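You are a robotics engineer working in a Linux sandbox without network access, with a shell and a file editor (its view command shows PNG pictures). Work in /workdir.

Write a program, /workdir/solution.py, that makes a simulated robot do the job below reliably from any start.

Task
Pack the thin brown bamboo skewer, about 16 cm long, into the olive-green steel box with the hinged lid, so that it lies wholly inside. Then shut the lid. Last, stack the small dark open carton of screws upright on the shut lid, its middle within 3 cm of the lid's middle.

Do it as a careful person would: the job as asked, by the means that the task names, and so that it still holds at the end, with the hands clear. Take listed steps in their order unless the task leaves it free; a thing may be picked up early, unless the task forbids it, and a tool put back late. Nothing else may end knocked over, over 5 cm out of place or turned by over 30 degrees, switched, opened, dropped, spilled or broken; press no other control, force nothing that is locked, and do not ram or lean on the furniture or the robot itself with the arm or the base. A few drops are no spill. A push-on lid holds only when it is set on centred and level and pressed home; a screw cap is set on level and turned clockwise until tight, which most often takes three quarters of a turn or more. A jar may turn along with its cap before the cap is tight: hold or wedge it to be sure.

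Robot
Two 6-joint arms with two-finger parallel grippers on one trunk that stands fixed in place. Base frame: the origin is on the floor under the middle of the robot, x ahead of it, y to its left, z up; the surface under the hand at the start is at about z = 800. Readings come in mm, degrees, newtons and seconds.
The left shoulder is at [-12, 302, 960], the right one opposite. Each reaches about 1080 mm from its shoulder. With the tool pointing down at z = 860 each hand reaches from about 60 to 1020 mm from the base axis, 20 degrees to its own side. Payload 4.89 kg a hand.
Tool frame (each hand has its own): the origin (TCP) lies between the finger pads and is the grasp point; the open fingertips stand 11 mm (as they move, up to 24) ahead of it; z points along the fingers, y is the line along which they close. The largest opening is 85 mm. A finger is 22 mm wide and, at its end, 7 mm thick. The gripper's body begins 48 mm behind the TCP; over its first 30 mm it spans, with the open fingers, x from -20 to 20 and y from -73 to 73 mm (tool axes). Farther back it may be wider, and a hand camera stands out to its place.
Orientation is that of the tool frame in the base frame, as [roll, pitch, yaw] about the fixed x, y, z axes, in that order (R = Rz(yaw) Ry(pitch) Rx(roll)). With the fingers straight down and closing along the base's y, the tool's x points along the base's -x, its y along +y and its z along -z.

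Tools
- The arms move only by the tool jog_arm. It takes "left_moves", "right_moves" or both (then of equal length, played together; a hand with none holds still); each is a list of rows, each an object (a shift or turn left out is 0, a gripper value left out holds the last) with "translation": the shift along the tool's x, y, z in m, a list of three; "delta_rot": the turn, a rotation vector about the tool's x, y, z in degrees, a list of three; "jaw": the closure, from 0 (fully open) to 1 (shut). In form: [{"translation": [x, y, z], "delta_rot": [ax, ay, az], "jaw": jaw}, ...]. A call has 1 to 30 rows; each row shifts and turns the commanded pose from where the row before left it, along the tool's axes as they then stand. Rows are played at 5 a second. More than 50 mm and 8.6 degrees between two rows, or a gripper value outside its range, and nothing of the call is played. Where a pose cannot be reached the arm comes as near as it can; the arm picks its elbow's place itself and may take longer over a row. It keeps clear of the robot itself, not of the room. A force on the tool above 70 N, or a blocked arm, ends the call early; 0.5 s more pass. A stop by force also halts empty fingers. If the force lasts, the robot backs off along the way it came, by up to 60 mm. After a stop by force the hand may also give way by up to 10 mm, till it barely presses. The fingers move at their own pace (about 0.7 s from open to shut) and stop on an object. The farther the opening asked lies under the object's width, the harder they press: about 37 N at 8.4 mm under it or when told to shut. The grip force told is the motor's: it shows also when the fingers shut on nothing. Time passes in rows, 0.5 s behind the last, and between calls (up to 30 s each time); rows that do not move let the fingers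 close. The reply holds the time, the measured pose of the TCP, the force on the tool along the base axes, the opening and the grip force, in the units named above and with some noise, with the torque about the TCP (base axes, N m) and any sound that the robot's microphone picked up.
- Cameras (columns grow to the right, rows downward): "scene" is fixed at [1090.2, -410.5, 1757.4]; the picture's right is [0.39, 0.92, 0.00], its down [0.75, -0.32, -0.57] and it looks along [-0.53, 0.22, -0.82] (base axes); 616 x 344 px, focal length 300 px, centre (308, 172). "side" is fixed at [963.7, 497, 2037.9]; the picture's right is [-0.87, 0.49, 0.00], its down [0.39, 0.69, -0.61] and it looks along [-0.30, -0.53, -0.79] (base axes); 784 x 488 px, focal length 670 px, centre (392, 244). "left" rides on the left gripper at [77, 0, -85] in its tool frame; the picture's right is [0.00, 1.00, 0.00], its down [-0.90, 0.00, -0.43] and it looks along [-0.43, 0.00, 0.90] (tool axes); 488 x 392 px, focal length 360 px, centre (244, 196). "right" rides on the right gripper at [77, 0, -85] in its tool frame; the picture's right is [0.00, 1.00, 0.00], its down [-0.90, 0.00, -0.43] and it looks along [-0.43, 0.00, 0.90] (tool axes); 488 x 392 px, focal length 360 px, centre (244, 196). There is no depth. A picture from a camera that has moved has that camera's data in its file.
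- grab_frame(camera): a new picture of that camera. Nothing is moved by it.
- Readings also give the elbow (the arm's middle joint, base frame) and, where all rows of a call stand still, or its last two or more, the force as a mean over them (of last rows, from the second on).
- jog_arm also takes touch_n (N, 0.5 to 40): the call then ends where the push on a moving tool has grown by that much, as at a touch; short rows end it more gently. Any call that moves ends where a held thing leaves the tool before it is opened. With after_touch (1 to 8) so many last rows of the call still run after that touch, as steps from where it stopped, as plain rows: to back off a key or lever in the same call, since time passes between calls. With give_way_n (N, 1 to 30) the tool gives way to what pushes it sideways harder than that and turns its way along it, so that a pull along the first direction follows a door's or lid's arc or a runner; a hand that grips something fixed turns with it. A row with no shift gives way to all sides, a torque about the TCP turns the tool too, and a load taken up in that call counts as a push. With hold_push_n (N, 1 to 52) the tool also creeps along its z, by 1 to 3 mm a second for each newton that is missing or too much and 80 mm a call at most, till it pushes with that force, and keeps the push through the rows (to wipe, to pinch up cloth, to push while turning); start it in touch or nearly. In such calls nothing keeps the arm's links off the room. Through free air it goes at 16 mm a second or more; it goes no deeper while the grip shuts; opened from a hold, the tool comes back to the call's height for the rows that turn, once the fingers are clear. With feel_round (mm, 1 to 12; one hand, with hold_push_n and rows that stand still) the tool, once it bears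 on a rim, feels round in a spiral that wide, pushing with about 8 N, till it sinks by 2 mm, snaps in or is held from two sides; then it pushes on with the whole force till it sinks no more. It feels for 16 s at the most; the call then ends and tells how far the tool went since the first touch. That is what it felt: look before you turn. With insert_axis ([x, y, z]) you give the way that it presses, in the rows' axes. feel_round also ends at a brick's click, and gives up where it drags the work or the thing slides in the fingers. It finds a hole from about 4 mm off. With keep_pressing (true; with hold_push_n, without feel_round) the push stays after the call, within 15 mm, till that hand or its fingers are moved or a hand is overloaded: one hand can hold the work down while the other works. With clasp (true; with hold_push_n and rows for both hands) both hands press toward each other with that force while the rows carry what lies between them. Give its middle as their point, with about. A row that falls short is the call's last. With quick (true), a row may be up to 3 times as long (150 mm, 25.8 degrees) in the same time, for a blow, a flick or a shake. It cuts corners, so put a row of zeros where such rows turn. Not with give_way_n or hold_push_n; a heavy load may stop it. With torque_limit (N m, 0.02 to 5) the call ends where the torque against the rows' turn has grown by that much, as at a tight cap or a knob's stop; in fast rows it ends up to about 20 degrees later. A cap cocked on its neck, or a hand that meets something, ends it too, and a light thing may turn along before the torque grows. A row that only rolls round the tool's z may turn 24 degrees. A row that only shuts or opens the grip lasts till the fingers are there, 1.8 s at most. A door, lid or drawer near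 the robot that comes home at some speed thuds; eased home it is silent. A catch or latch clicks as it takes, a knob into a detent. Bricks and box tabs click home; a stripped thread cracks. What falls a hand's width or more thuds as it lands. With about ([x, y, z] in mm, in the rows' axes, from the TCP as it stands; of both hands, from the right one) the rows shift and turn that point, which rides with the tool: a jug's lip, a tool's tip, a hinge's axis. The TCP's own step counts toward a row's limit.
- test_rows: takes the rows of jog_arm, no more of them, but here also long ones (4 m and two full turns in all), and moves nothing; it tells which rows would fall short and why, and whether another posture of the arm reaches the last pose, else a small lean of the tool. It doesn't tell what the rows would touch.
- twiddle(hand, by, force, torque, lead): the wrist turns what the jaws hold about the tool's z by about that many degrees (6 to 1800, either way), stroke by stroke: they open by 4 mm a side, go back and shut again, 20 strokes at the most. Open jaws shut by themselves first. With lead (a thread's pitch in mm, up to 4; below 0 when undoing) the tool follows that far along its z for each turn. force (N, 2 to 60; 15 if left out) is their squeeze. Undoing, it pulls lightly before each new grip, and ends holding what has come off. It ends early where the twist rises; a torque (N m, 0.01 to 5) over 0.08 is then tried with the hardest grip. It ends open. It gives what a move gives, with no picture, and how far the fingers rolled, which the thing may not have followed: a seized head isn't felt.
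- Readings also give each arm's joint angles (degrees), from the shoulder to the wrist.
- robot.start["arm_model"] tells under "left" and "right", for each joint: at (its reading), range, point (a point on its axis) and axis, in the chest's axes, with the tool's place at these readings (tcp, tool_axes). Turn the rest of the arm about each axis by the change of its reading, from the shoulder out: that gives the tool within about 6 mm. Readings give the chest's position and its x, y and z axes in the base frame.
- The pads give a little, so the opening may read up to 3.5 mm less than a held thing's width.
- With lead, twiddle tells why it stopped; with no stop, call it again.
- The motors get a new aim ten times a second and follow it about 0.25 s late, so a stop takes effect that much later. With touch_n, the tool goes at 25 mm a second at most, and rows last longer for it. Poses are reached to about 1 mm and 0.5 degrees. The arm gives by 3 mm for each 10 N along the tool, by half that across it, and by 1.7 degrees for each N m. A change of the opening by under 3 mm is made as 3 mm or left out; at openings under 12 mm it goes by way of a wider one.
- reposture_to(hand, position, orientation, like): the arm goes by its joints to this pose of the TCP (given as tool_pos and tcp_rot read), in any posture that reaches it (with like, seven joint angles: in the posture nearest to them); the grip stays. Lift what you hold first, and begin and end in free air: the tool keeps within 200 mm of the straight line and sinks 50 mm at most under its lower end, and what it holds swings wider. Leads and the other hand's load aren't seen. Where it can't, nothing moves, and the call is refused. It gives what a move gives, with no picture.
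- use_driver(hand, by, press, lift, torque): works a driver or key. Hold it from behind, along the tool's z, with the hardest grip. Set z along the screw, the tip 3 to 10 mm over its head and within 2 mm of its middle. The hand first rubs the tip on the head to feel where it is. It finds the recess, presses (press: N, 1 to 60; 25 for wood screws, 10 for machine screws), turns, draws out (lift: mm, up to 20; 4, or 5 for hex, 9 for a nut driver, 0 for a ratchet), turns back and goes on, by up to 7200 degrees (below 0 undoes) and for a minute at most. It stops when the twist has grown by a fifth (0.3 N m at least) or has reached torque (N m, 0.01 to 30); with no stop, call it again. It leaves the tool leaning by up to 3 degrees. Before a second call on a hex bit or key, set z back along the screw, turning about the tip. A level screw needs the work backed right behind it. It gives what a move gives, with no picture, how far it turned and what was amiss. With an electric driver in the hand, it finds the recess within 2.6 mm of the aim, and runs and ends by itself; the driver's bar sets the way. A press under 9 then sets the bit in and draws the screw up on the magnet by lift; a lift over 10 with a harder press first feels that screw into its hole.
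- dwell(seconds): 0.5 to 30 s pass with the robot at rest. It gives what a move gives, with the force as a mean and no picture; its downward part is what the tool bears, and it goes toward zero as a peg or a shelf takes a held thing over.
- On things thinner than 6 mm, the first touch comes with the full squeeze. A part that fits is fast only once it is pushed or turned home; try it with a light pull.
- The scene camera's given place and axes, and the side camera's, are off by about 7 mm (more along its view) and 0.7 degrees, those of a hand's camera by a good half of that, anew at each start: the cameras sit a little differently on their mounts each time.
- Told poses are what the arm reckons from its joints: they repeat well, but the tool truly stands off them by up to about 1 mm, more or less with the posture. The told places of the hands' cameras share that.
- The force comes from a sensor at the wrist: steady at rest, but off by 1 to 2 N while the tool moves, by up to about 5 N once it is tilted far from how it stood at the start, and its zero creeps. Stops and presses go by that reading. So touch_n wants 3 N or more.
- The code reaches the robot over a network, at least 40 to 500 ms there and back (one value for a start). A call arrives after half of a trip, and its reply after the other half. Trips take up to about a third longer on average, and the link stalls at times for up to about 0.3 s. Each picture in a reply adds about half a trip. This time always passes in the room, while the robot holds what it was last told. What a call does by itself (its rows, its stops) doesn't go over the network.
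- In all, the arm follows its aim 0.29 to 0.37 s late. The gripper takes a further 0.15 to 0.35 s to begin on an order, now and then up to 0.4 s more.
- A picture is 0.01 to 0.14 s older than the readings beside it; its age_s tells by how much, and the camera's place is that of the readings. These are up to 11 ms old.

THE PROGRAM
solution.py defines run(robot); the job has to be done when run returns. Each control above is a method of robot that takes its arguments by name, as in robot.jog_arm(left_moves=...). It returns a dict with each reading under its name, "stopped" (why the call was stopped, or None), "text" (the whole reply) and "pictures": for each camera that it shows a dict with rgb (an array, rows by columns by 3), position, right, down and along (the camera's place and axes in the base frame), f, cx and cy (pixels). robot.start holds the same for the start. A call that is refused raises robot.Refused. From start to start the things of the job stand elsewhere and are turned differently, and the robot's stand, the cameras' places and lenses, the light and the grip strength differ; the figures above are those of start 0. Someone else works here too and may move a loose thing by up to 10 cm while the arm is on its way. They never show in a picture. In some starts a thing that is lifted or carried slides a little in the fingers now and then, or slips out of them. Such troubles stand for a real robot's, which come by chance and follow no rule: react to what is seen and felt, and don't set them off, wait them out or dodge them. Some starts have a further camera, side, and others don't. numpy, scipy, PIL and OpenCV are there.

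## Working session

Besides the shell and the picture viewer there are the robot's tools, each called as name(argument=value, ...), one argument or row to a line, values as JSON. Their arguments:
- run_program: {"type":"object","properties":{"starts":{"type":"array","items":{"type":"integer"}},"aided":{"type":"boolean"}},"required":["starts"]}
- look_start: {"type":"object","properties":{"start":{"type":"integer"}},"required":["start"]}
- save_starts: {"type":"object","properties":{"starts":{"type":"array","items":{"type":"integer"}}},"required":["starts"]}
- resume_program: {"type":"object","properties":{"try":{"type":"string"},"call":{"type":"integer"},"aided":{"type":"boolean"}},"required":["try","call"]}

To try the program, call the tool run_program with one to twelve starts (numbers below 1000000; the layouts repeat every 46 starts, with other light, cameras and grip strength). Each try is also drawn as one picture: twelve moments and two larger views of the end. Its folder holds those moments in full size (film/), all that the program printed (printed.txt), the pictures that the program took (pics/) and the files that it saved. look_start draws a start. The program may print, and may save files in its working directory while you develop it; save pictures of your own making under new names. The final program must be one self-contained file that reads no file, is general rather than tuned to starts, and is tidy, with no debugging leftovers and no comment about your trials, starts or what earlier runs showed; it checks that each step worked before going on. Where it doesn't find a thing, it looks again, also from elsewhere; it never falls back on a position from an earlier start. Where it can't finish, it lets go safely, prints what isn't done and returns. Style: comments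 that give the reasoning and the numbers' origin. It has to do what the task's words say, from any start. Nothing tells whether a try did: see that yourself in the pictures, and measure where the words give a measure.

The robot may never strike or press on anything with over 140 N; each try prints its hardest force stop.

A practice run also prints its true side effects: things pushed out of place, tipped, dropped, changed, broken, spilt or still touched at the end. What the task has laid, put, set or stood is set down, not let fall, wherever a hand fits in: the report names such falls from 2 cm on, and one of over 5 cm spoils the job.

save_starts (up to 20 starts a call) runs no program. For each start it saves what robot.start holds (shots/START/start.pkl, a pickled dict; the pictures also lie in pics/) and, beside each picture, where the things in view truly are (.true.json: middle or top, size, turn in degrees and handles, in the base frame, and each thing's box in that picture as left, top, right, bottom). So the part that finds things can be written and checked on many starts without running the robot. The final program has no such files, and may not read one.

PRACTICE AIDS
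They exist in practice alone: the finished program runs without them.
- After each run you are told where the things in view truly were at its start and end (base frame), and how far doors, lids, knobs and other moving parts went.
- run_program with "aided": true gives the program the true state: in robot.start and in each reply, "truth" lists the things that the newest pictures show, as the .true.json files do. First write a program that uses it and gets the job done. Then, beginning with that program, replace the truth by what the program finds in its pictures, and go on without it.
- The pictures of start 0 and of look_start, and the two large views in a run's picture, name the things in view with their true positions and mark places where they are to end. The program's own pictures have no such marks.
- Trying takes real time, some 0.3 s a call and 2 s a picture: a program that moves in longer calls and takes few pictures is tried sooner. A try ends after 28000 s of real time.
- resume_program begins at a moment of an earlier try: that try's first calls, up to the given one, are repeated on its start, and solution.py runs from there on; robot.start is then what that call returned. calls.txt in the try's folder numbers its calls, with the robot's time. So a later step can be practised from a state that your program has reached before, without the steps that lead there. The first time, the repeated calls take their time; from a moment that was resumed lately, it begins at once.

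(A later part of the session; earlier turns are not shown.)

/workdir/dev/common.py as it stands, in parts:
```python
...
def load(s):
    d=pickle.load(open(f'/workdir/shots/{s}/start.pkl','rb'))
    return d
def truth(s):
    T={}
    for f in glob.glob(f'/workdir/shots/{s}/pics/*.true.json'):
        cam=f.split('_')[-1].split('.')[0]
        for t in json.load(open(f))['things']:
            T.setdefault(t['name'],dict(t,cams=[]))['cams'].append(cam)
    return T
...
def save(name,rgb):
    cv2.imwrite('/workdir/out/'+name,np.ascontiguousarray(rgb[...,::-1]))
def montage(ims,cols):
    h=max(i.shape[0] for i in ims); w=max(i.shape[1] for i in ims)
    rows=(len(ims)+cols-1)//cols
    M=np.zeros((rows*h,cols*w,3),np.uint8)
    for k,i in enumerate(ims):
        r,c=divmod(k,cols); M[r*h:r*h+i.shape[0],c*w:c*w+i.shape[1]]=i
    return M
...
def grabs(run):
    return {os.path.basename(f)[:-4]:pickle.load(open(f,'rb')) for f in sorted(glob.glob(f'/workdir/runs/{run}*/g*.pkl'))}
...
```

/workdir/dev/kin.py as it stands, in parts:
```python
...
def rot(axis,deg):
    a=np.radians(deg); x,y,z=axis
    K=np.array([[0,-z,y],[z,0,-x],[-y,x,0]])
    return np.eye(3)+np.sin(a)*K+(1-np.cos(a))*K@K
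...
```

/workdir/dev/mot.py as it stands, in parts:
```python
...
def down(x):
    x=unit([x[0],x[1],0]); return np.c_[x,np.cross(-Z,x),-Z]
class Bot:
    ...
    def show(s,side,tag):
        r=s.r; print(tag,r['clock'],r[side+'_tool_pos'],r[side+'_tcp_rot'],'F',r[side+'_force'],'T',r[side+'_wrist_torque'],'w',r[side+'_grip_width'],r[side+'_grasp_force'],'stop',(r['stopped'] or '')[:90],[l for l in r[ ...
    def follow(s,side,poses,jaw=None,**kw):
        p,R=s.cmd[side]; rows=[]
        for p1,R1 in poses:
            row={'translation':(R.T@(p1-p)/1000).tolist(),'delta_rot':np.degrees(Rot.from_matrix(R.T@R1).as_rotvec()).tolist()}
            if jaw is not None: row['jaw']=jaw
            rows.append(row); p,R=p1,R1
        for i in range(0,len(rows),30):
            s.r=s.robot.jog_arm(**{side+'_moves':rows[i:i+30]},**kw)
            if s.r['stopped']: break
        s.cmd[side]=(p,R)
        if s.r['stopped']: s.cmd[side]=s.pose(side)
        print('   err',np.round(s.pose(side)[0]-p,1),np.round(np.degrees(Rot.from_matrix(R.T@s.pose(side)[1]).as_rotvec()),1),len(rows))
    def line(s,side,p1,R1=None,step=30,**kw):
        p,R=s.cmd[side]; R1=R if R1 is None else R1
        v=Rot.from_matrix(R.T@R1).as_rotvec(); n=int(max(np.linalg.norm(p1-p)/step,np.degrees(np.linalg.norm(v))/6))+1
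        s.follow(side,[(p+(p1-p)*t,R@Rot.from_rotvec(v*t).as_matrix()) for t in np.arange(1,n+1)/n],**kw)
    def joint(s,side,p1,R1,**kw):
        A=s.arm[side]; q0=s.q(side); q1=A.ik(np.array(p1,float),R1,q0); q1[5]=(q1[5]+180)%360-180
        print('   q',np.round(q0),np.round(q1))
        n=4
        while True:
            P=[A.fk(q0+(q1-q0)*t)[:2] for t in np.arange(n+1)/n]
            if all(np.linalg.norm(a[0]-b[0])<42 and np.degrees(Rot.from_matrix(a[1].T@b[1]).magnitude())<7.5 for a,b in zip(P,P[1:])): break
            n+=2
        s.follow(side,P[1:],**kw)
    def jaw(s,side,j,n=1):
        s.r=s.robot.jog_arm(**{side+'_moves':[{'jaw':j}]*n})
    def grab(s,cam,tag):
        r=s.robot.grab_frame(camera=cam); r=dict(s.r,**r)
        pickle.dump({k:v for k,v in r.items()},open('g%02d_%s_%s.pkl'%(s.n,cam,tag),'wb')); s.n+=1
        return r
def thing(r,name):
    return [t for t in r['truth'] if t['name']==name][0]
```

View /workdir/out/z.png

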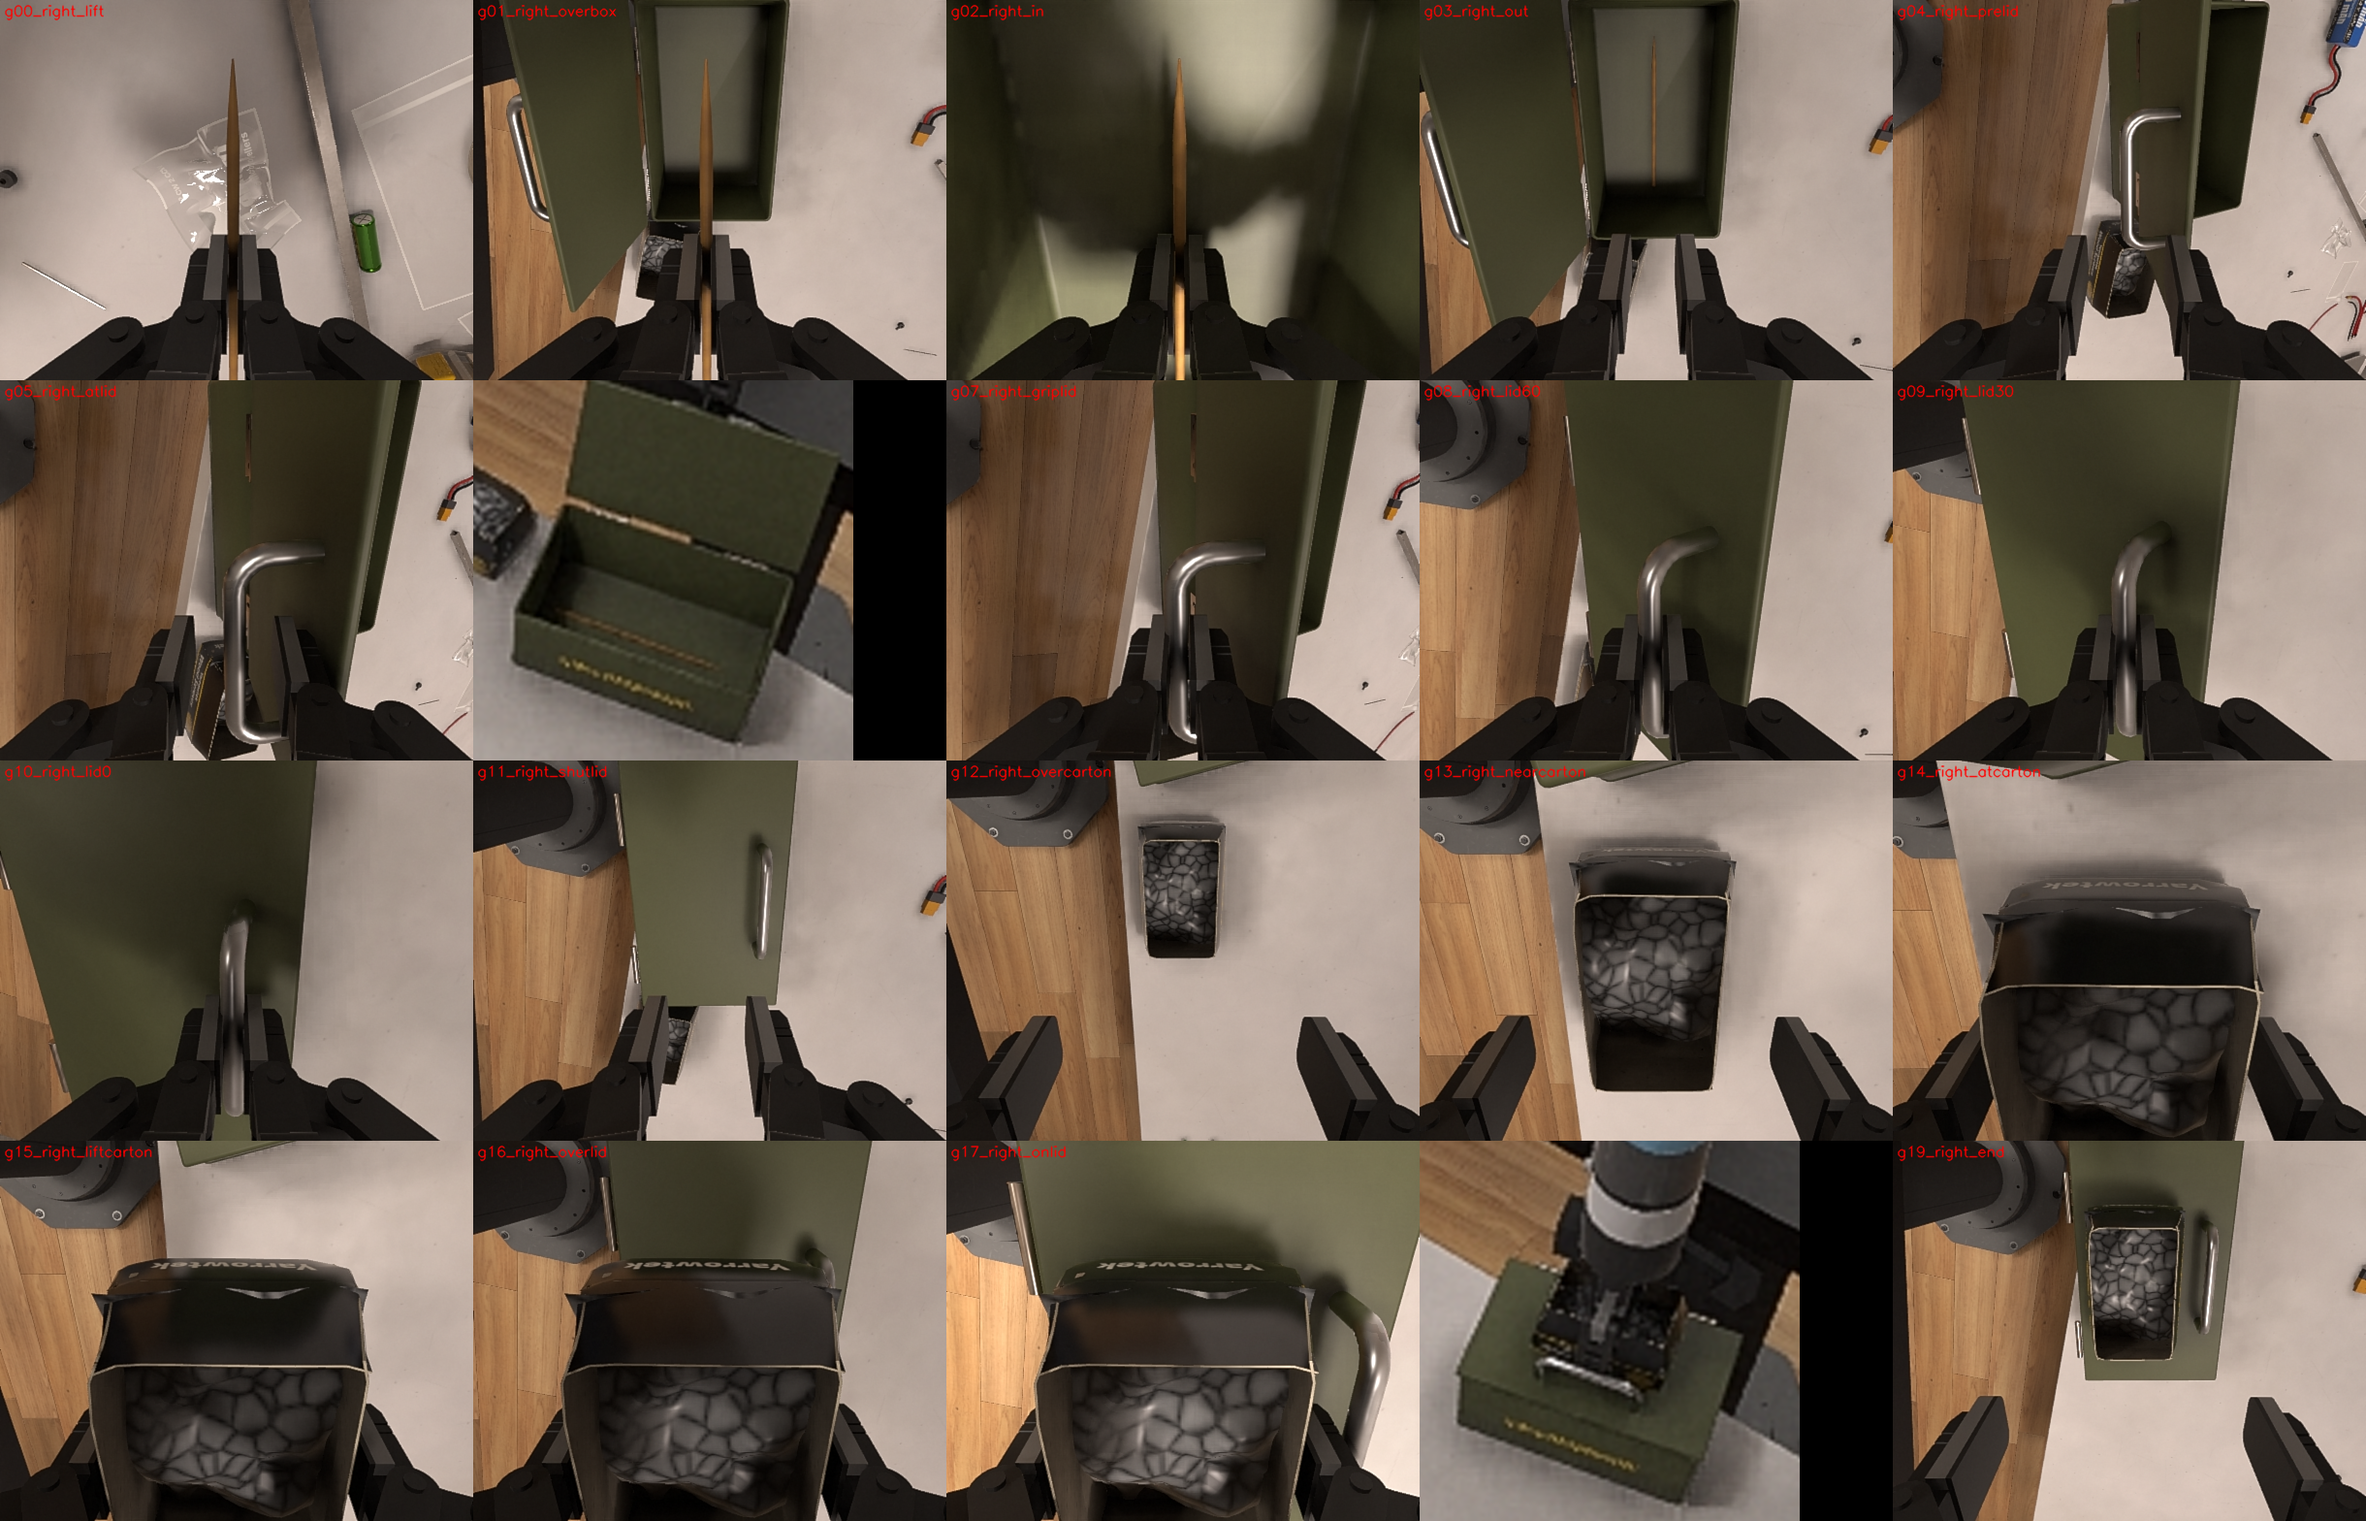

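```bash
cd /workdir/dev; ls ../runs/006_start2/film; sed -n 1,12p ../runs/006_start2/calls.txt; python3 -c "
from common import *
from scipy.spatial.transform import Rotation as Rot
G=grabs('006')
for k,g in G.items():
    if 'right' not in k: continue
    p=g['pictures']['right']; R=Rot.from_euler('xyz',g['right_tcp_rot'],degrees=True).as_matrix()
    C=np.c_[p['right'],p['down'],p['along']]
    print(k,np.round(R.T@(p['position']-g['right_tool_pos']),1),np.round(np.degrees(Rot.from_matrix(R.T@C).as_euler('xyz')),2))
for s in (0,1,2,3,4,5,48):
  g=load(s)
  for c in('left','right'):
    p=g['pictures'][c]; R=Rot.from_euler('xyz',g[c+'_tcp_rot'],degrees=True).as_matrix()
    C=np.c_[p['right'],p['down'],p['along']]
    print(s,c,np.round(R.T@(p['position']-g[c+'_tool_pos']),1),np.round(np.degrees(Rot.from_matrix(R.T@C).as_euler('xyz')),2))
" | sed -n '1,8p;19,40p'
python3 -c "
from common import *
import glob
fs=sorted(glob.glob('/workdir/runs/006_start2/film/*'))
ims=[cv2.imread(f)[...,::-1] for f in fs]; print(ims[0].shape)
save('z.png',montage([ims[i] for i in (1,2,3,-1)],2))"
```

```text
00_0s.png
01_13s.png
02_21s.png
03_33s.png
04_46s.png
05_53s.png
06_59s.png
07_65s.png
08_76s.png
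09_88s.png
10_98s.png
11_104s.png
1 3.9 s jog_arm
2 7.6 s jog_arm
3 10.4 s jog_arm
4 13.1 s jog_arm
5 14.1 s jog_arm
6 15.1 s jog_arm
7 20.9 s jog_arm
8 24.0 s jog_arm
9 24.2 s grab_frame
10 26.8 s jog_arm
11 30.1 s jog_arm
12 30.3 s grab_frame
g00_right_lift [ 77.4   1.2 -86.5] [-2.552e+01  2.000e-02  8.995e+01]
g01_right_overbox [ 77.6   0.3 -86.8] [-2.540e+01 -4.000e-02  8.994e+01]
g02_right_in [ 77.7   0.8 -86.8] [-25.48   0.15  90.02]
g03_right_out [ 78.    1.  -86.3] [-25.52   0.    90.02]
g04_right_prelid [ 78.2   1.7 -85.8] [-25.51  -0.09  89.98]
g05_right_atlid [ 77.8   1.5 -85.7] [-25.53   0.09  89.96]
g07_right_griplid [ 77.7   1.6 -85.9] [-2.544e+01  4.000e-02  8.995e+01]
g08_right_lid60 [ 77.5   0.9 -86.3] [-25.47   0.09  89.97]
0 left [ 76.8  -0.2 -85.4] [-2.546e+01  6.000e-02  8.992e+01]
0 right [ 77.1   1.1 -85.8] [-2.547e+01  1.000e-02  9.002e+01]
1 left [ 76.7  -0.  -85.7] [-2.544e+01  1.000e-02  9.005e+01]
1 right [ 77.9   0.4 -86. ] [-2.544e+01 -2.000e-02  9.005e+01]
2 left [ 77.1  -0.3 -85.9] [-2.552e+01 -2.000e-02  8.996e+01]
2 right [ 76.6   1.2 -86.6] [-2.558e+01 -3.000e-02  8.995e+01]
3 left [ 76.6  -0.1 -85.8] [-2.557e+01  2.000e-02  8.991e+01]
3 right [ 78.3   0.7 -86.5] [-2.556e+01 -2.000e-02  9.000e+01]
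4 left [ 76.7   0.2 -86. ] [-2.554e+01  6.000e-02  8.995e+01]
4 right [ 76.   -1.  -86.4] [-2.558e+01  6.000e-02  8.995e+01]
5 left [ 76.9  -0.  -85.5] [-2.551e+01 -5.000e-02  8.999e+01]
5 right [ 77.2   0.7 -86. ] [-2.547e+01 -5.000e-02  8.997e+01]
48 left [ 76.8   0.  -85.6] [-2.549e+01 -7.000e-02  8.992e+01]
48 right [ 76.2  -0.9 -86.1] [-2.553e+01 -7.000e-02  8.998e+01]
(400, 640, 3)
```

View /workdir/runs/006_start2/film.png

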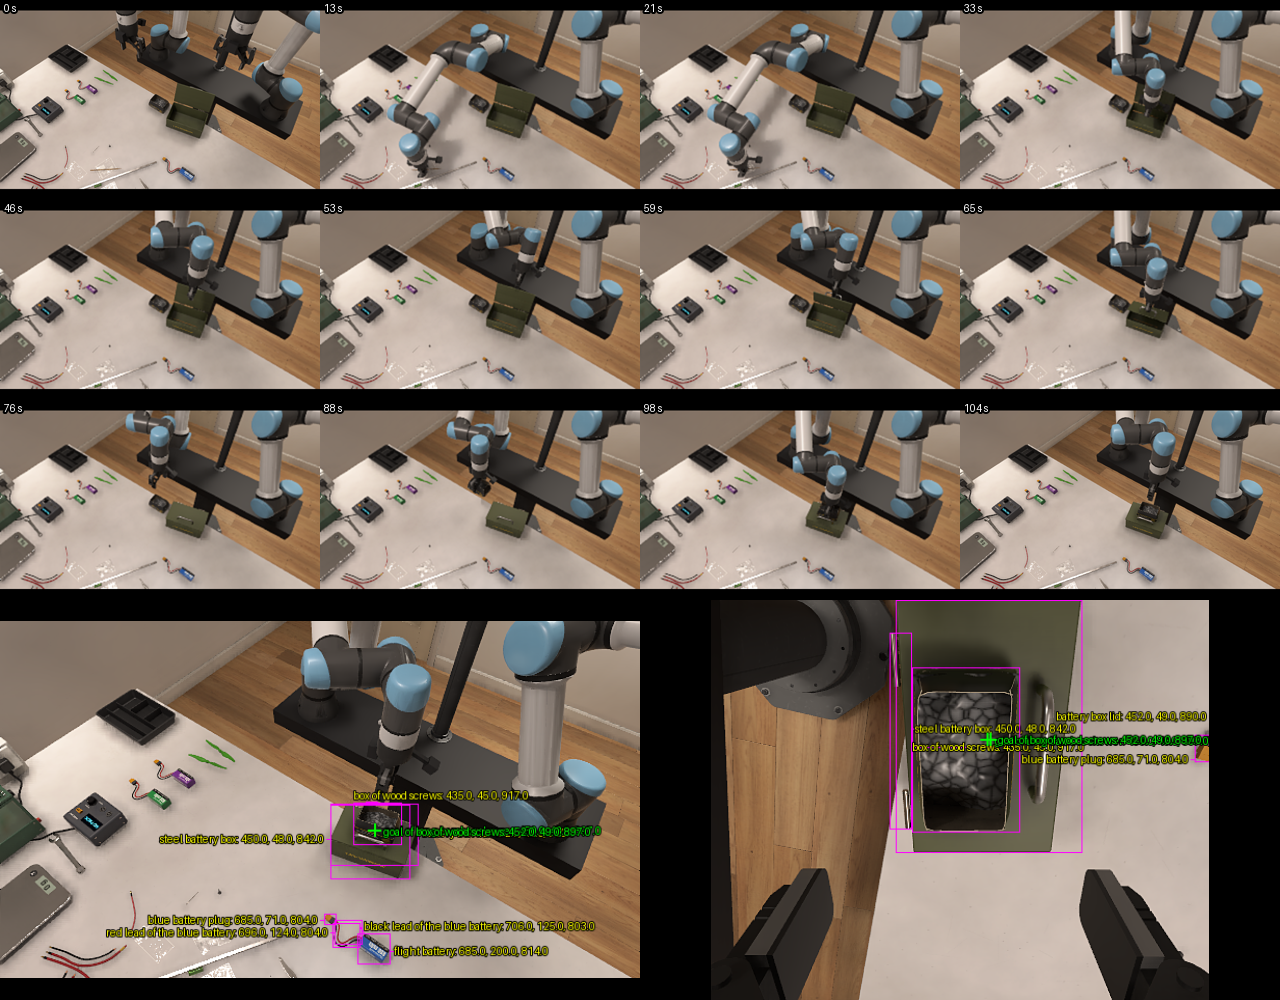

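```bash
cd /workdir/dev; python3 - <<'EOF'
s=open('mot.py').read()
s=s.replace("[l for l in r['text'].split('\\n') if 'sound' in l or 'heard' in l]","[l for l in r['text'].split('\\n') if not l.startswith(('left','right','chest','clock','stopped in'))]")
s=s.replace("        print('   err'","        if 0: print('   err'").replace("print('   q'","0 and print('   q'")
open('mot.py','w').write(s)
EOF
cat > e3.py <<'EOF'
def brief(r): print('   ',[{k:v for k,v in t.items() if k in('centre','yaw','foot_top_z')} for t in r['truth'] if t['name'] in('long bamboo skewer',)])
def run(robot):
    B=Bot(robot)
    sk=thing(robot.start,'long bamboo skewer'); bx=thing(robot.start,'steel battery box')
    S,pitch,off,op,press={445:('right',0,0,14,0),466:('right',0,62,16,2),550:('left',25,-10,16,2),509:('left',28,-45,16,2),489:('right',0,-55,16,2),491:('right',0,0,16,2)}[int(bx['centre'][0])]
    O='left' if S=='right' else 'right'; sg=1 if O=='left' else -1
    B.joint(O,[300,620*sg,1230],down([-1,-.6*sg]))
    u=rot(Z,sk['yaw'])[:,0]; c=np.array(sk['centre']); c[2]=800
    if pitch: R=down(u)@rot([0,1,0],pitch)
    else: R=down(-u)
    print(R[:,2])
    g=c+off*u+Z*11*np.sin(np.radians(pitch))-24.5*R[:,2]
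    B.joint(S,g+[-130,30*-sg,250],R,jaw=1-op/85); B.show(S,'over')
    B.line(S,g+[0,0,8],R); B.show(S,'low'); B.grab(S,'low')
    B.line(S,g+[0,0,-6],R,step=1,touch_n=3); B.show(S,'touch'); print(g)
    for k in range(4):
        if B.r[S+'_force'][2]>press or not press: break
        B.line(S,B.cmd[S][0]-[0,0,.7]); B.show(S,'press')
    B.jaw(S,1); B.show(S,'shut'); r=B.grab(S,'shut'); brief(r)
    p=B.cmd[S][0]
    B.line(S,p+[0,0,30],R,step=5); B.show(S,'lift'); r=B.grab(S,'lift'); brief(r)
    B.line(S,p+[-50,0,160],R); B.show(S,'up'); r=B.grab(S,'up'); brief(r)
    B.line(S,p+[-50,0,40],R)
EOF
cat kin.py mot.py e3.py > ../solution.py
```

```text
(no output)
```

run_program(
  starts=[2,1,3,15,8,12],
  aided=true,
)

```text
start 2: the program ran to its end; ended at 21 s after 12 calls; force stops 0; side effects: none; picture: runs/007_start2/film.png
truly, at the start (base frame, mm): long bamboo skewer middle [896.0, -134.0, 802.0], turned -51.0 degrees; steel battery box middle [445.0, 48.0, 842.0], turned 103.0 degrees; battery box lid middle [364.0, 29.0, 949.0], turned to 105.0 degrees (shut 0.0, open 105.0); box of wood screws middle [434.0, -147.0, 826.0], turned -90.0 degrees
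truly, at the end (base frame, mm): long bamboo skewer middle [896.0, -134.0, 802.0], turned -51.0 degrees; steel battery box middle [445.0, 48.0, 842.0], turned 103.0 degrees; battery box lid middle [364.0, 29.0, 949.0], turned to 105.0 degrees (shut 0.0, open 105.0); box of wood screws middle [434.0, -147.0, 826.0], turned -90.0 degrees; printed propeller bag middle [893.0, -141.0, 800.0], its own corners [[947.0, -120.0, 800.0], [863.0, -92.0, 800.0], [839.0, -163.0, 800.0], [923.0, -191.0, 800.0]], 100% lying open; long aluminium tube middle [908.0, -80.0, 804.0], turned 146.0 degrees; printed servo horn middle [797.0, -206.0, 803.0], turned 180.0 degrees; steel pushrod middle [856.0, -252.0, 801.0], turned 180.0 degrees; green capacitor middle [972.0, -110.0, 806.0], turned 146.0 degrees; large zip bag middle [992.0, -63.0, 800.0], its own corners [[912.0, -64.0, 800.0], [1045.0, -123.0, 800.0], [1072.0, -62.0, 800.0], [939.0, -4.0, 801.0]], 100% lying open; long zip bag middle [987.0, -247.0, 801.0], its own corners [[1011.0, -296.0, 808.0], [1015.0, -198.0, 800.0], [963.0, -196.0, 800.0], [959.0, -296.0, 801.0]], 100% lying open; wired capacitor middle [1011.0, -33.0, 825.0], turned -176.0 degrees; clear scrap cup middle [998.0, -18.0, 817.0], turned -90.0 degrees; old connector middle [994.0, -8.0, 805.0], turned 180.0 degrees; tape lock middle [1071.0, -143.0, 817.0], slid to 0.0 (shut 0.0, open 5.0); front left propeller middle [859.0, 107.0, 835.0], turned -90.0 degrees
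truly, parts that move: battery box lid turns from 0 (shut) to 105 (open) degrees: 105 at the start, 105 to 105 on the way, 105 at the end; front left motor turns from 0 (shut) to 360 (open) degrees: -0 at the start, -0 to -0 on the way, -0 at the end; tape lock slides from 0 (shut) to 5 (open) mm: 0 at the start, 0 to 0 on the way, 0 at the end; rear left motor turns from 0 (shut) to 360 (open) degrees: 0 at the start, 0 to 0 on the way, 0 at the end
[-0. -0. -1.]
over 6.4 [765.5, -163.3, 1075.4] [-179.9, 0.2, 129.0] F [0.0, -0.1, 0.6] T [0.04, -0.01, -0.02] w 14.0 0.1 stop  []
low 9.2 [895.6, -133.0, 832.9] [-179.9, 0.2, 129.1] F [0.2, -0.4, 0.4] T [0.06, 0.04, -0.01] w 14.0 0.0 stop  []
touch 12.4 [895.9, -133.2, 825.8] [180.0, 0.2, 129.1] F [-0.4, 0.6, 1.0] T [-0.07, -0.04, -0.01] w 14.0 0.0 stop stopped in row 11 (right hand): the force on the tool changed by as much as was asked; the []
[ 896.  -134.   824.5]
shut 14.2 [895.7, -133.0, 828.4] [180.0, 0.2, 129.1] F [0.2, -0.4, 1.5] T [0.05, 0.05, 0.01] w 0.0 31.6 stop stopped in row 1 (right hand): the held thing left the tool; the commanded pose is now the []
    [{'centre': [896.0, -134.0, 802.0], 'yaw': -51.0, 'foot_top_z': [799.0, 805.0]}]
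lift 16.8 [895.9, -132.7, 858.1] [180.0, 0.2, 129.1] F [0.3, -0.3, -0.5] T [0.06, 0.05, -0.03] w 0.0 31.4 stop  []
    [{'centre': [896.0, -134.0, 802.0], 'yaw': -51.0, 'foot_top_z': [799.0, 805.0]}]
up 19.0 [845.2, -133.2, 987.8] [179.9, 0.3, 129.1] F [0.8, 0.3, -0.4] T [-0.05, 0.12, 0.0] w 0.0 31.4 stop  []
    [{'centre': [896.0, -134.0, 802.0], 'yaw': -51.0, 'foot_top_z': [799.0, 805.0]}]

start 1: the program ran to its end; ended at 22 s after 13 calls; force stops 0; side effects: skewer is still touched; picture: runs/007_start1/film.png
truly, at the start (base frame, mm): long bamboo skewer middle [896.0, -134.0, 802.0], turned -51.0 degrees; steel battery box middle [466.0, 106.0, 842.0], turned 122.0 degrees; battery box lid middle [396.0, 62.0, 949.0], turned to 105.0 degrees (shut 0.0, open 105.0); box of wood screws middle [508.0, -159.0, 826.0], turned -90.0 degrees
truly, at the end (base frame, mm): long bamboo skewer middle [846.0, -134.0, 842.0], turned -51.0 degrees; steel battery box middle [466.0, 106.0, 842.0], turned 122.0 degrees; battery box lid middle [396.0, 62.0, 949.0], turned to 105.0 degrees (shut 0.0, open 105.0); box of wood screws middle [508.0, -159.0, 826.0], turned -90.0 degrees; printed propeller bag middle [895.0, -140.0, 800.0], its own corners [[948.0, -115.0, 800.0], [862.0, -92.0, 800.0], [843.0, -165.0, 800.0], [928.0, -187.0, 800.0]], 100% lying open; steel pushrod middle [856.0, -252.0, 801.0], turned 180.0 degrees; printed servo horn middle [797.0, -206.0, 803.0], turned 180.0 degrees; long aluminium tube middle [908.0, -80.0, 804.0], turned 146.0 degrees; green capacitor middle [973.0, -109.0, 806.0], turned 146.0 degrees; long zip bag middle [987.0, -247.0, 801.0], its own corners [[1011.0, -296.0, 808.0], [1015.0, -198.0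, 800.0], [963.0, -196.0, 800.0], [959.0, -296.0, 801.0]], 100% lying open; large zip bag middle [992.0, -63.0, 800.0], its own corners [[912.0, -64.0, 800.0], [1045.0, -123.0, 800.0], [1072.0, -62.0, 800.0], [939.0, -3.0, 801.0]], 100% lying open; thin red power lead middle [969.0, -342.0, 802.0]; tape lock middle [1071.0, -143.0, 817.0], slid to 0.0 (shut 0.0, open 5.0); wired capacitor middle [1011.0, -33.0, 825.0], turned -176.0 degrees; sleeved lead end middle [1038.0, -291.0, 803.0], turned 177.0 degrees; clear scrap cup middle [998.0, -18.0, 817.0], turned -90.0 degrees
truly, parts that move: battery box lid turns from 0 (shut) to 105 (open) degrees: 105 at the start, 105 to 105 on the way, 105 at the end; tape lock slides from 0 (shut) to 5 (open) mm: 0 at the start, 0 to 0 on the way, 0 at the end
[-0. -0. -1.]
over 7.6 [805.0, -212.2, 1074.9] [179.8, -0.2, 129.1] F [-0.6, 0.3, 0.2] T [-0.05, -0.11, -0.02] w 16.0 0.0 stop  []
low 10.4 [935.1, -182.2, 832.4] [179.8, -0.1, 129.1] F [0.2, -0.4, 0.1] T [0.04, 0.01, -0.02] w 16.0 0.0 stop  []
touch 13.5 [934.8, -182.3, 825.1] [179.8, -0.1, 129.1] F [-0.4, 0.2, 1.2] T [-0.04, -0.09, -0.01] w 16.0 0.1 stop stopped in row 12 (right hand): the force on the tool changed by as much as was asked; the []
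[ 935.01786425 -182.18304961  824.5       ]
press 14.4 [935.5, -182.2, 825.0] [179.8, -0.1, 129.1] F [0.0, 0.2, 2.2] T [-0.03, -0.03, -0.02] w 16.0 0.1 stop  []
shut 15.8 [935.2, -182.3, 824.8] [179.8, -0.1, 129.1] F [-0.7, 0.1, 2.6] T [-0.05, -0.04, -0.01] w 4.0 17.3 stop  []
    [{'centre': [896.0, -134.0, 802.0], 'yaw': -51.0, 'foot_top_z': [800.0, 805.0]}]
lift 18.0 [935.8, -182.2, 854.2] [-179.6, 0.1, 129.1] F [-0.1, 0.5, -0.2] T [-0.07, 0.01, -0.02] w 4.0 17.3 stop  []
    [{'centre': [896.0, -134.0, 832.0], 'yaw': -51.0, 'foot_top_z': [829.0, 834.0]}]
up 19.9 [886.1, -181.8, 984.1] [-179.6, 0.1, 129.1] F [-0.2, 0.4, -0.4] T [-0.04, -0.03, -0.03] w 4.0 17.3 stop  []
    [{'centre': [847.0, -134.0, 962.0], 'yaw': -51.0, 'foot_top_z': [959.0, 964.0]}]

start 3: the program ran to its end; ended at 25 s after 14 calls; force stops 0; side effects: skewer is still touched; picture: runs/007_start3/film.png
truly, at the start (base frame, mm): long bamboo skewer middle [946.0, -34.0, 802.0], turned -51.0 degrees; steel battery box middle [550.0, 212.0, 842.0], turned 6.0 degrees; battery box lid middle [542.0, 295.0, 949.0], turned to 105.0 degrees (shut 0.0, open 105.0); box of wood screws middle [494.0, -94.0, 826.0], turned -90.0 degrees; anticlockwise spare propeller middle [480.0, -460.0, 803.0], turned -96.0 degrees; clockwise spare propeller middle [540.0, -460.0, 803.0], turned -78.0 degrees; flight battery middle [640.0, -460.0, 814.0], turned -90.0 degrees; purple battery plug middle [640.0, -589.0, 804.0], turned 0.0 degrees; red lead of the purple battery middle [651.0, -536.0, 804.0]
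truly, at the end (base frame, mm): long bamboo skewer middle [897.0, -35.0, 842.0], turned -51.0 degrees; steel battery box middle [550.0, 212.0, 842.0], turned 6.0 degrees; battery box lid middle [542.0, 295.0, 949.0], turned to 105.0 degrees (shut 0.0, open 105.0); box of wood screws middle [494.0, -94.0, 826.0], turned -90.0 degrees; printed propeller bag middle [944.0, -36.0, 802.0], its own corners [[991.0, -7.0, 802.0], [912.0, 4.0, 801.0], [894.0, -60.0, 801.0], [979.0, -81.0, 801.0]], 94% lying open; long aluminium tube middle [958.0, 20.0, 804.0], turned 146.0 degrees; printed servo horn middle [847.0, -106.0, 803.0], turned 180.0 degrees; steel pushrod middle [906.0, -152.0, 801.0], turned 180.0 degrees; green capacitor middle [1023.0, -10.0, 806.0], turned 146.0 degrees; large zip bag middle [1042.0, 37.0, 800.0], its own corners [[962.0, 36.0, 800.0], [1095.0, -23.0, 800.0], [1122.0, 38.0, 800.0], [989.0, 96.0, 801.0]], 100% lying open; wire offcut middle [1028.0, 79.0, 803.0], turned 28.0 degrees; wired capacitor middle [1061.0, 67.0, 825.0], turned -176.0 degrees; clear scrap cup middle [1048.0, 82.0, 817.0], turned -90.0 degrees; wire offcut middle [1048.0, 76.0, 803.0], turned 180.0 degrees; old connector middle [1044.0, 92.0, 805.0], turned 180.0 degrees; long zip bag middle [1037.0, -147.0, 801.0], its own corners [[1061.0, -196.0, 808.0], [1065.0, -98.0, 800.0], [1013.0, -96.0, 800.0], [1009.0, -196.0, 801.0]], 100% lying open
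truly, parts that move: battery box lid turns from 0 (shut) to 105 (open) degrees: 105 at the start, 105 to 105 on the way, 105 at the end; front left motor turns from 0 (shut) to 360 (open) degrees: -0 at the start, -0 to -0 on the way, -0 at the end; tape lock slides from 0 (shut) to 5 (open) mm: 0 at the start, 0 to 0 on the way, 0 at the end; rear left motor turns from 0 (shut) to 360 (open) degrees: 0 at the start, 0 to 0 on the way, 0 at the end
[ 0.26596229 -0.32843608 -0.90630779]
over 7.4 [803.4, 12.2, 1077.1] [-179.8, -25.1, -51.0] F [-1.1, 1.7, -0.4] T [-0.26, -0.12, 0.02] w 16.0 0.0 stop  []
low 10.2 [933.0, -17.1, 835.1] [-179.8, -25.0, -51.0] F [-0.9, 0.9, -0.6] T [-0.16, -0.12, 0.04] w 16.0 0.0 stop  []
touch 13.4 [933.2, -17.1, 827.7] [-179.8, -25.1, -51.0] F [-0.5, 1.1, 0.5] T [-0.2, -0.07, 0.03] w 16.0 0.0 stop stopped in row 12 (left hand): the force on the tool changed by as much as was asked; the  []
[933.19071999 -18.18185654 826.85334166]
press 14.4 [933.2, -17.1, 827.7] [-179.8, -25.1, -51.0] F [-0.8, 1.0, 2.0] T [-0.19, -0.09, 0.04] w 16.0 0.0 stop  []
press 15.4 [933.2, -17.1, 827.6] [-179.8, -25.1, -51.0] F [-0.4, 1.1, 2.3] T [-0.21, -0.08, 0.03] w 16.0 0.1 stop  []
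shut 17.4 [932.8, -17.0, 827.4] [-179.8, -25.2, -51.0] F [-1.1, 1.2, 2.3] T [-0.22, -0.11, 0.03] w 4.0 39.7 stop  []
    [{'centre': [947.0, -34.0, 804.0], 'yaw': -51.0, 'foot_top_z': [800.0, 808.0]}]
lift 20.8 [933.4, -17.1, 856.0] [-179.8, -25.1, -51.0] F [-0.9, 1.3, -1.3] T [-0.26, -0.17, 0.04] w 4.0 39.7 stop  []
    [{'centre': [947.0, -34.0, 832.0], 'yaw': -51.0, 'foot_top_z': [828.0, 837.0]}]
up 22.8 [883.9, -17.4, 986.0] [179.9, -24.8, -50.9] F [-1.0, 1.1, -1.2] T [-0.22, -0.15, 0.02] w 4.0 40.2 stop  []
    [{'centre': [897.0, -34.0, 963.0], 'yaw': -51.0, 'foot_top_z': [958.0, 967.0]}]

start 15: the program ran to its end; ended at 30 s after 15 calls; force stops 0; side effects: skewer is still touched; picture: runs/007_start15/film.png
truly, at the start (base frame, mm): long bamboo skewer middle [946.0, -34.0, 802.0], turned -51.0 degrees; steel battery box middle [509.0, 4.0, 842.0], turned -11.0 degrees; battery box lid middle [524.0, 86.0, 949.0], turned to 105.0 degrees (shut 0.0, open 105.0); box of wood screws middle [670.0, -139.0, 826.0], turned -90.0 degrees
truly, at the end (base frame, mm): long bamboo skewer middle [896.0, -34.0, 840.0], turned -51.0 degrees; steel battery box middle [509.0, 4.0, 842.0], turned -11.0 degrees; battery box lid middle [524.0, 86.0, 949.0], turned to 105.0 degrees (shut 0.0, open 105.0); box of wood screws middle [670.0, -139.0, 826.0], turned -90.0 degrees; long aluminium tube middle [958.0, 20.0, 804.0], turned 146.0 degrees; printed propeller bag middle [943.0, -41.0, 800.0], its own corners [[997.0, -20.0, 800.0], [913.0, 8.0, 800.0], [889.0, -63.0, 800.0], [973.0, -91.0, 800.0]], 100% lying open; printed servo horn middle [847.0, -106.0, 803.0], turned 180.0 degrees; green capacitor middle [1023.0, -10.0, 806.0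], turned 146.0 degrees; steel pushrod middle [906.0, -152.0, 801.0], turned 180.0 degrees; wire offcut middle [1028.0, 79.0, 803.0], turned 28.0 degrees; large zip bag middle [1042.0, 37.0, 800.0], its own corners [[962.0, 36.0, 800.0], [1095.0, -23.0, 800.0], [1122.0, 38.0, 800.0], [989.0, 96.0, 801.0]], 100% lying open; front left propeller middle [909.0, 207.0, 835.0], turned -90.0 degrees; front left motor middle [909.0, 207.0, 827.0], turned to -0.0 degrees (shut 0.0, open 360.0); clear scrap cup middle [1048.0, 82.0, 817.0], turned -90.0 degrees; wire offcut middle [1048.0, 76.0, 803.0], turned 180.0 degrees; wired capacitor middle [1061.0, 67.0, 825.0], turned -176.0 degrees
truly, parts that move: battery box lid turns from 0 (shut) to 105 (open) degrees: 105 at the start, 105 to 105 on the way, 105 at the end; front left motor turns from 0 (shut) to 360 (open) degrees: -0 at the start, -0 to -0 on the way, -0 at the end; rear left motor turns from 0 (shut) to 360 (open) degrees: 0 at the start, 0 to 0 on the way, 0 at the end
[ 0.29544803 -0.36484793 -0.88294759]
over 8.8 [780.0, 39.9, 1076.9] [179.8, -28.0, -50.8] F [1.0, -2.3, -0.7] T [0.2, 0.13, 0.08] w 15.9 0.0 stop  []
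low 11.7 [909.4, 10.0, 835.1] [179.8, -27.9, -50.8] F [0.6, -2.6, 0.1] T [0.29, 0.14, 0.08] w 15.9 0.1 stop  []
touch 14.9 [910.2, 10.1, 826.5] [179.9, -27.9, -50.7] F [0.8, -3.0, -0.1] T [0.3, 0.11, 0.11] w 15.9 0.0 stop stopped in row 11 (left hand): the force on the tool changed by as much as was asked; the  []
[910.44210573   9.91034253 826.79640322]
press 15.9 [910.1, 10.1, 826.5] [179.9, -28.0, -50.8] F [1.0, -2.9, 1.4] T [0.29, 0.14, 0.08] w 15.9 0.0 stop  []
press 16.9 [910.1, 10.1, 826.5] [179.9, -28.0, -50.8] F [1.2, -3.0, 1.9] T [0.28, 0.13, 0.09] w 15.9 0.0 stop  []
press 17.8 [910.1, 10.1, 826.5] [179.9, -28.0, -50.8] F [0.9, -3.0, 3.4] T [0.31, 0.15, 0.11] w 15.9 0.0 stop  []
shut 23.6 [909.9, 10.3, 826.4] [180.0, -28.2, -50.8] F [-0.5, -3.0, 3.9] T [0.37, 0.13, 0.13] w 4.1 5.5 stop  []
    [{'centre': [946.0, -34.0, 802.0], 'yaw': -50.0, 'foot_top_z': [800.0, 804.0]}]
lift 26.1 [909.5, 10.3, 854.4] [-180.0, -28.1, -51.3] F [1.0, -2.7, -1.0] T [0.25, 0.13, 0.08] w 4.1 6.0 stop  []
    [{'centre': [946.0, -34.0, 830.0], 'yaw': -51.0, 'foot_top_z': [828.0, 832.0]}]
up 28.1 [859.6, 10.5, 983.9] [-180.0, -28.1, -51.3] F [0.5, -2.9, -1.5] T [0.23, 0.06, 0.09] w 4.1 6.2 stop  []
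    [{'centre': [896.0, -34.0, 960.0], 'yaw': -51.0, 'foot_top_z': [958.0, 962.0]}]

start 8: the program ran to its end; ended at 23 s after 13 calls; force stops 0; side effects: skewer is still touched; picture: runs/007_start8/film.png
truly, at the start (base frame, mm): long bamboo skewer middle [846.0, -134.0, 802.0], turned -51.0 degrees; steel battery box middle [489.0, -66.0, 842.0], turned 163.0 degrees; battery box lid middle [464.0, -145.0, 949.0], turned to 105.0 degrees (shut 0.0, open 105.0); box of wood screws middle [560.0, -280.0, 826.0], turned -90.0 degrees; flight battery middle [540.0, -560.0, 814.0], turned -90.0 degrees; clockwise spare propeller middle [440.0, -560.0, 803.0], turned -78.0 degrees; flight battery middle [640.0, -560.0, 814.0], turned -90.0 degrees; anticlockwise spare propeller middle [380.0, -560.0, 803.0], turned -96.0 degrees; red lead of the purple battery middle [551.0, -635.0, 804.0]; black lead of the purple battery middle [561.0, -635.0, 803.0]; red lead of the green battery middle [651.0, -635.0, 804.0]; charger go key middle [772.0, -600.0, 855.0], slid to -0.0 (shut 0.0, open 2.0); purple battery plug middle [540.0, -688.0, 804.0], turned 0.0 degrees
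truly, at the end (base frame, mm): long bamboo skewer middle [795.0, -134.0, 845.0], turned -51.0 degrees; steel battery box middle [489.0, -66.0, 842.0], turned 163.0 degrees; battery box lid middle [464.0, -145.0, 949.0], turned to 105.0 degrees (shut 0.0, open 105.0); box of wood screws middle [560.0, -280.0, 826.0], turned -90.0 degrees; printed propeller bag middle [837.0, -138.0, 802.0], its own corners [[891.0, -120.0, 802.0], [813.0, -92.0, 802.0], [782.0, -153.0, 800.0], [862.0, -189.0, 801.0]], 100% lying open; long aluminium tube middle [858.0, -80.0, 804.0], turned 146.0 degrees; printed servo horn middle [747.0, -206.0, 803.0], turned 180.0 degrees; green capacitor middle [923.0, -109.0, 806.0], turned 146.0 degrees; steel pushrod middle [806.0, -252.0, 801.0], turned 180.0 degrees; large zip bag middle [942.0, -63.0, 800.0], its own corners [[862.0, -64.0, 800.0], [995.0, -123.0, 800.0], [1022.0, -62.0, 800.0], [889.0, -3.0, 801.0]], 100% lying open; front left propeller middle [809.0, 107.0, 835.0], turned -90.0 degrees; front left motor middle [809.0, 107.0, 827.0], turned to -0.0 degrees (shut 0.0, open 360.0); clear scrap cup middle [948.0, -18.0, 817.0], turned -90.0 degrees; wired capacitor middle [961.0, -33.0, 825.0], turned -176.0 degrees; old connector middle [944.0, -8.0, 805.0], turned 180.0 degrees; blue battery plug middle [635.0, 72.0, 804.0], turned 0.0 degrees
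truly, parts that move: battery box lid turns from 0 (shut) to 105 (open) degrees: 105 at the start, 105 to 105 on the way, 105 at the end; charger go key slides from 0 (shut) to 2 (open) mm: -0 at the start, -0 to -0 on the way, -0 at the end; front left motor turns from 0 (shut) to 360 (open) degrees: -0 at the start, -0 to -0 on the way, -0 at the end
[-0. -0. -1.]
over 7.9 [680.8, -120.7, 1074.5] [180.0, 0.0, 129.2] F [-0.3, 0.5, 0.1] T [-0.05, -0.04, 0.02] w 15.7 0.0 stop  []
low 10.7 [810.8, -91.0, 833.4] [-179.9, -0.2, 129.1] F [-0.2, 0.2, 0.6] T [-0.04, -0.02, -0.01] w 15.7 0.0 stop  []
touch 14.0 [810.7, -91.1, 824.8] [180.0, -0.1, 129.1] F [0.0, -0.1, 1.3] T [0.01, 0.01, 0.02] w 15.7 0.4 stop stopped in row 12 (right hand): the force on the tool changed by as much as was asked; the []
[811.38737849 -91.25697212 824.5       ]
press 14.9 [810.7, -91.1, 824.6] [180.0, -0.1, 129.1] F [0.1, -0.2, 2.3] T [0.02, 0.02, 0.01] w 15.7 0.5 stop  []
shut 16.4 [810.6, -91.2, 824.5] [-179.9, -0.1, 129.1] F [0.0, -0.3, 2.6] T [-0.02, 0.05, 0.01] w 4.1 26.8 stop  []
    [{'centre': [845.0, -134.0, 806.0], 'yaw': -51.0, 'foot_top_z': [801.0, 811.0]}]
lift 18.7 [810.8, -91.1, 854.0] [-179.9, -0.1, 129.1] F [0.2, 0.1, -0.1] T [0.0, 0.02, -0.01] w 4.1 26.8 stop  []
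    [{'centre': [846.0, -134.0, 835.0], 'yaw': -51.0, 'foot_top_z': [830.0, 840.0]}]
up 20.6 [761.0, -91.0, 983.9] [-179.9, -0.1, 129.1] F [0.1, -0.1, -0.1] T [0.0, 0.0, -0.01] w 4.1 27.1 stop  []
    [{'centre': [795.0, -134.0, 966.0], 'yaw': -51.0, 'foot_top_z': [961.0, 971.0]}]

start 12: the program ran to its end; ended at 26 s after 14 calls; force stops 0; side effects: skewer is still touched; picture: runs/007_start12/film.png
truly, at the start (base frame, mm): long bamboo skewer middle [846.0, -134.0, 802.0], turned -51.0 degrees; steel battery box middle [491.0, 32.0, 842.0], turned -179.0 degrees; battery box lid middle [492.0, -51.0, 949.0], turned to 105.0 degrees (shut 0.0, open 105.0); box of wood screws middle [446.0, -270.0, 826.0], turned -90.0 degrees
truly, at the end (base frame, mm): long bamboo skewer middle [796.0, -134.0, 841.0], turned -51.0 degrees; steel battery box middle [491.0, 32.0, 842.0], turned -179.0 degrees; battery box lid middle [492.0, -51.0, 949.0], turned to 105.0 degrees (shut 0.0, open 105.0); box of wood screws middle [446.0, -270.0, 826.0], turned -90.0 degrees; printed propeller bag middle [842.0, -141.0, 802.0], its own corners [[892.0, -119.0, 802.0], [814.0, -94.0, 800.0], [789.0, -161.0, 800.0], [873.0, -189.0, 805.0]], 96% lying open; long aluminium tube middle [858.0, -80.0, 804.0], turned 146.0 degrees; printed servo horn middle [747.0, -206.0, 803.0], turned 180.0 degrees; steel pushrod middle [806.0, -252.0, 801.0], turned 180.0 degrees; green capacitor middle [922.0, -110.0, 806.0], turned 146.0 degrees; large zip bag middle [942.0, -63.0, 800.0], its own corners [[862.0, -64.0, 800.0], [995.0, -123.0, 800.0], [1022.0, -62.0, 800.0], [889.0, -4.0, 801.0]], 100% lying open; long zip bag middle [937.0, -247.0, 801.0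], its own corners [[961.0, -296.0, 808.0], [965.0, -198.0, 800.0], [913.0, -196.0, 800.0], [909.0, -296.0, 801.0]], 100% lying open; wired capacitor middle [961.0, -33.0, 825.0], turned -176.0 degrees; clear scrap cup middle [948.0, -18.0, 817.0], turned -90.0 degrees; old connector middle [944.0, -8.0, 805.0], turned 180.0 degrees; tape lock middle [1021.0, -143.0, 817.0], slid to 0.0 (shut 0.0, open 5.0); front left propeller middle [809.0, 107.0, 835.0], turned -90.0 degrees
truly, parts that move: battery box lid turns from 0 (shut) to 105 (open) degrees: 105 at the start, 105 to 105 on the way, 105 at the end; front left motor turns from 0 (shut) to 360 (open) degrees: -0 at the start, -0 to -0 on the way, -0 at the end; tape lock slides from 0 (shut) to 5 (open) mm: 0 at the start, 0 to 0 on the way, 0 at the end; tape hook slides from 0 (shut) to 42 (open) mm: -0 at the start, -0 to -0 on the way, -0 at the end
[-0. -0. -1.]
over 6.6 [716.2, -163.3, 1074.6] [-179.8, 0.1, 129.2] F [-0.3, -0.4, -0.3] T [0.05, -0.04, 0.0] w 16.4 0.0 stop  []
low 9.3 [845.5, -133.6, 832.3] [-179.8, 0.1, 128.8] F [-0.5, 0.0, 0.2] T [0.0, -0.07, 0.0] w 16.4 0.0 stop  []
touch 12.0 [845.9, -133.9, 825.3] [-179.9, 0.1, 128.8] F [0.0, -0.1, 0.7] T [0.02, -0.01, 0.0] w 16.4 0.1 stop stopped in row 10 (right hand): the force on the tool changed by as much as was asked; the []
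[ 846.  -134.   824.5]
press 12.9 [845.9, -133.9, 825.3] [-179.9, 0.1, 128.8] F [-0.1, -0.2, 0.7] T [0.03, -0.02, 0.01] w 16.4 0.1 stop  []
press 13.8 [845.9, -133.8, 825.2] [-179.9, 0.1, 128.8] F [-0.1, -0.4, 2.7] T [0.06, -0.01, 0.01] w 16.4 0.1 stop  []
shut 19.5 [845.9, -133.8, 825.1] [180.0, 0.1, 128.8] F [-0.2, -0.3, 2.9] T [0.04, -0.03, 0.0] w 3.9 4.7 stop  []
    [{'centre': [846.0, -134.0, 802.0], 'yaw': -51.0, 'foot_top_z': [800.0, 805.0]}]
lift 21.7 [845.7, -134.0, 854.4] [-180.0, 0.1, 129.3] F [0.2, -0.1, -0.3] T [0.0, 0.03, -0.01] w 3.9 4.4 stop  []
    [{'centre': [846.0, -134.0, 832.0], 'yaw': -51.0, 'foot_top_z': [829.0, 834.0]}]
up 23.6 [795.7, -134.4, 983.3] [-180.0, 0.1, 129.3] F [-0.1, -0.3, -0.6] T [0.05, 0.0, 0.0] w 3.9 5.0 stop  []
    [{'centre': [796.0, -134.0, 961.0], 'yaw': -51.0, 'foot_top_z': [959.0, 964.0]}]
```

```bash
cd /workdir/dev; python3 -c "
from common import *
ims=[]
for s in (4,40):
    d=load(s); print(s,truth(s)['long bamboo skewer']['centre'])
    for c in ('scene','side'):
        im=d['pictures'][c]['rgb']; ims.append(cv2.resize(im,(784,int(im.shape[0]*784/im.shape[1]))))
save('z.png',montage(ims,2))
"
```

```text
4 [896.0, -34.0, 802.0]
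40 [846.0, -84.0, 802.0]
```

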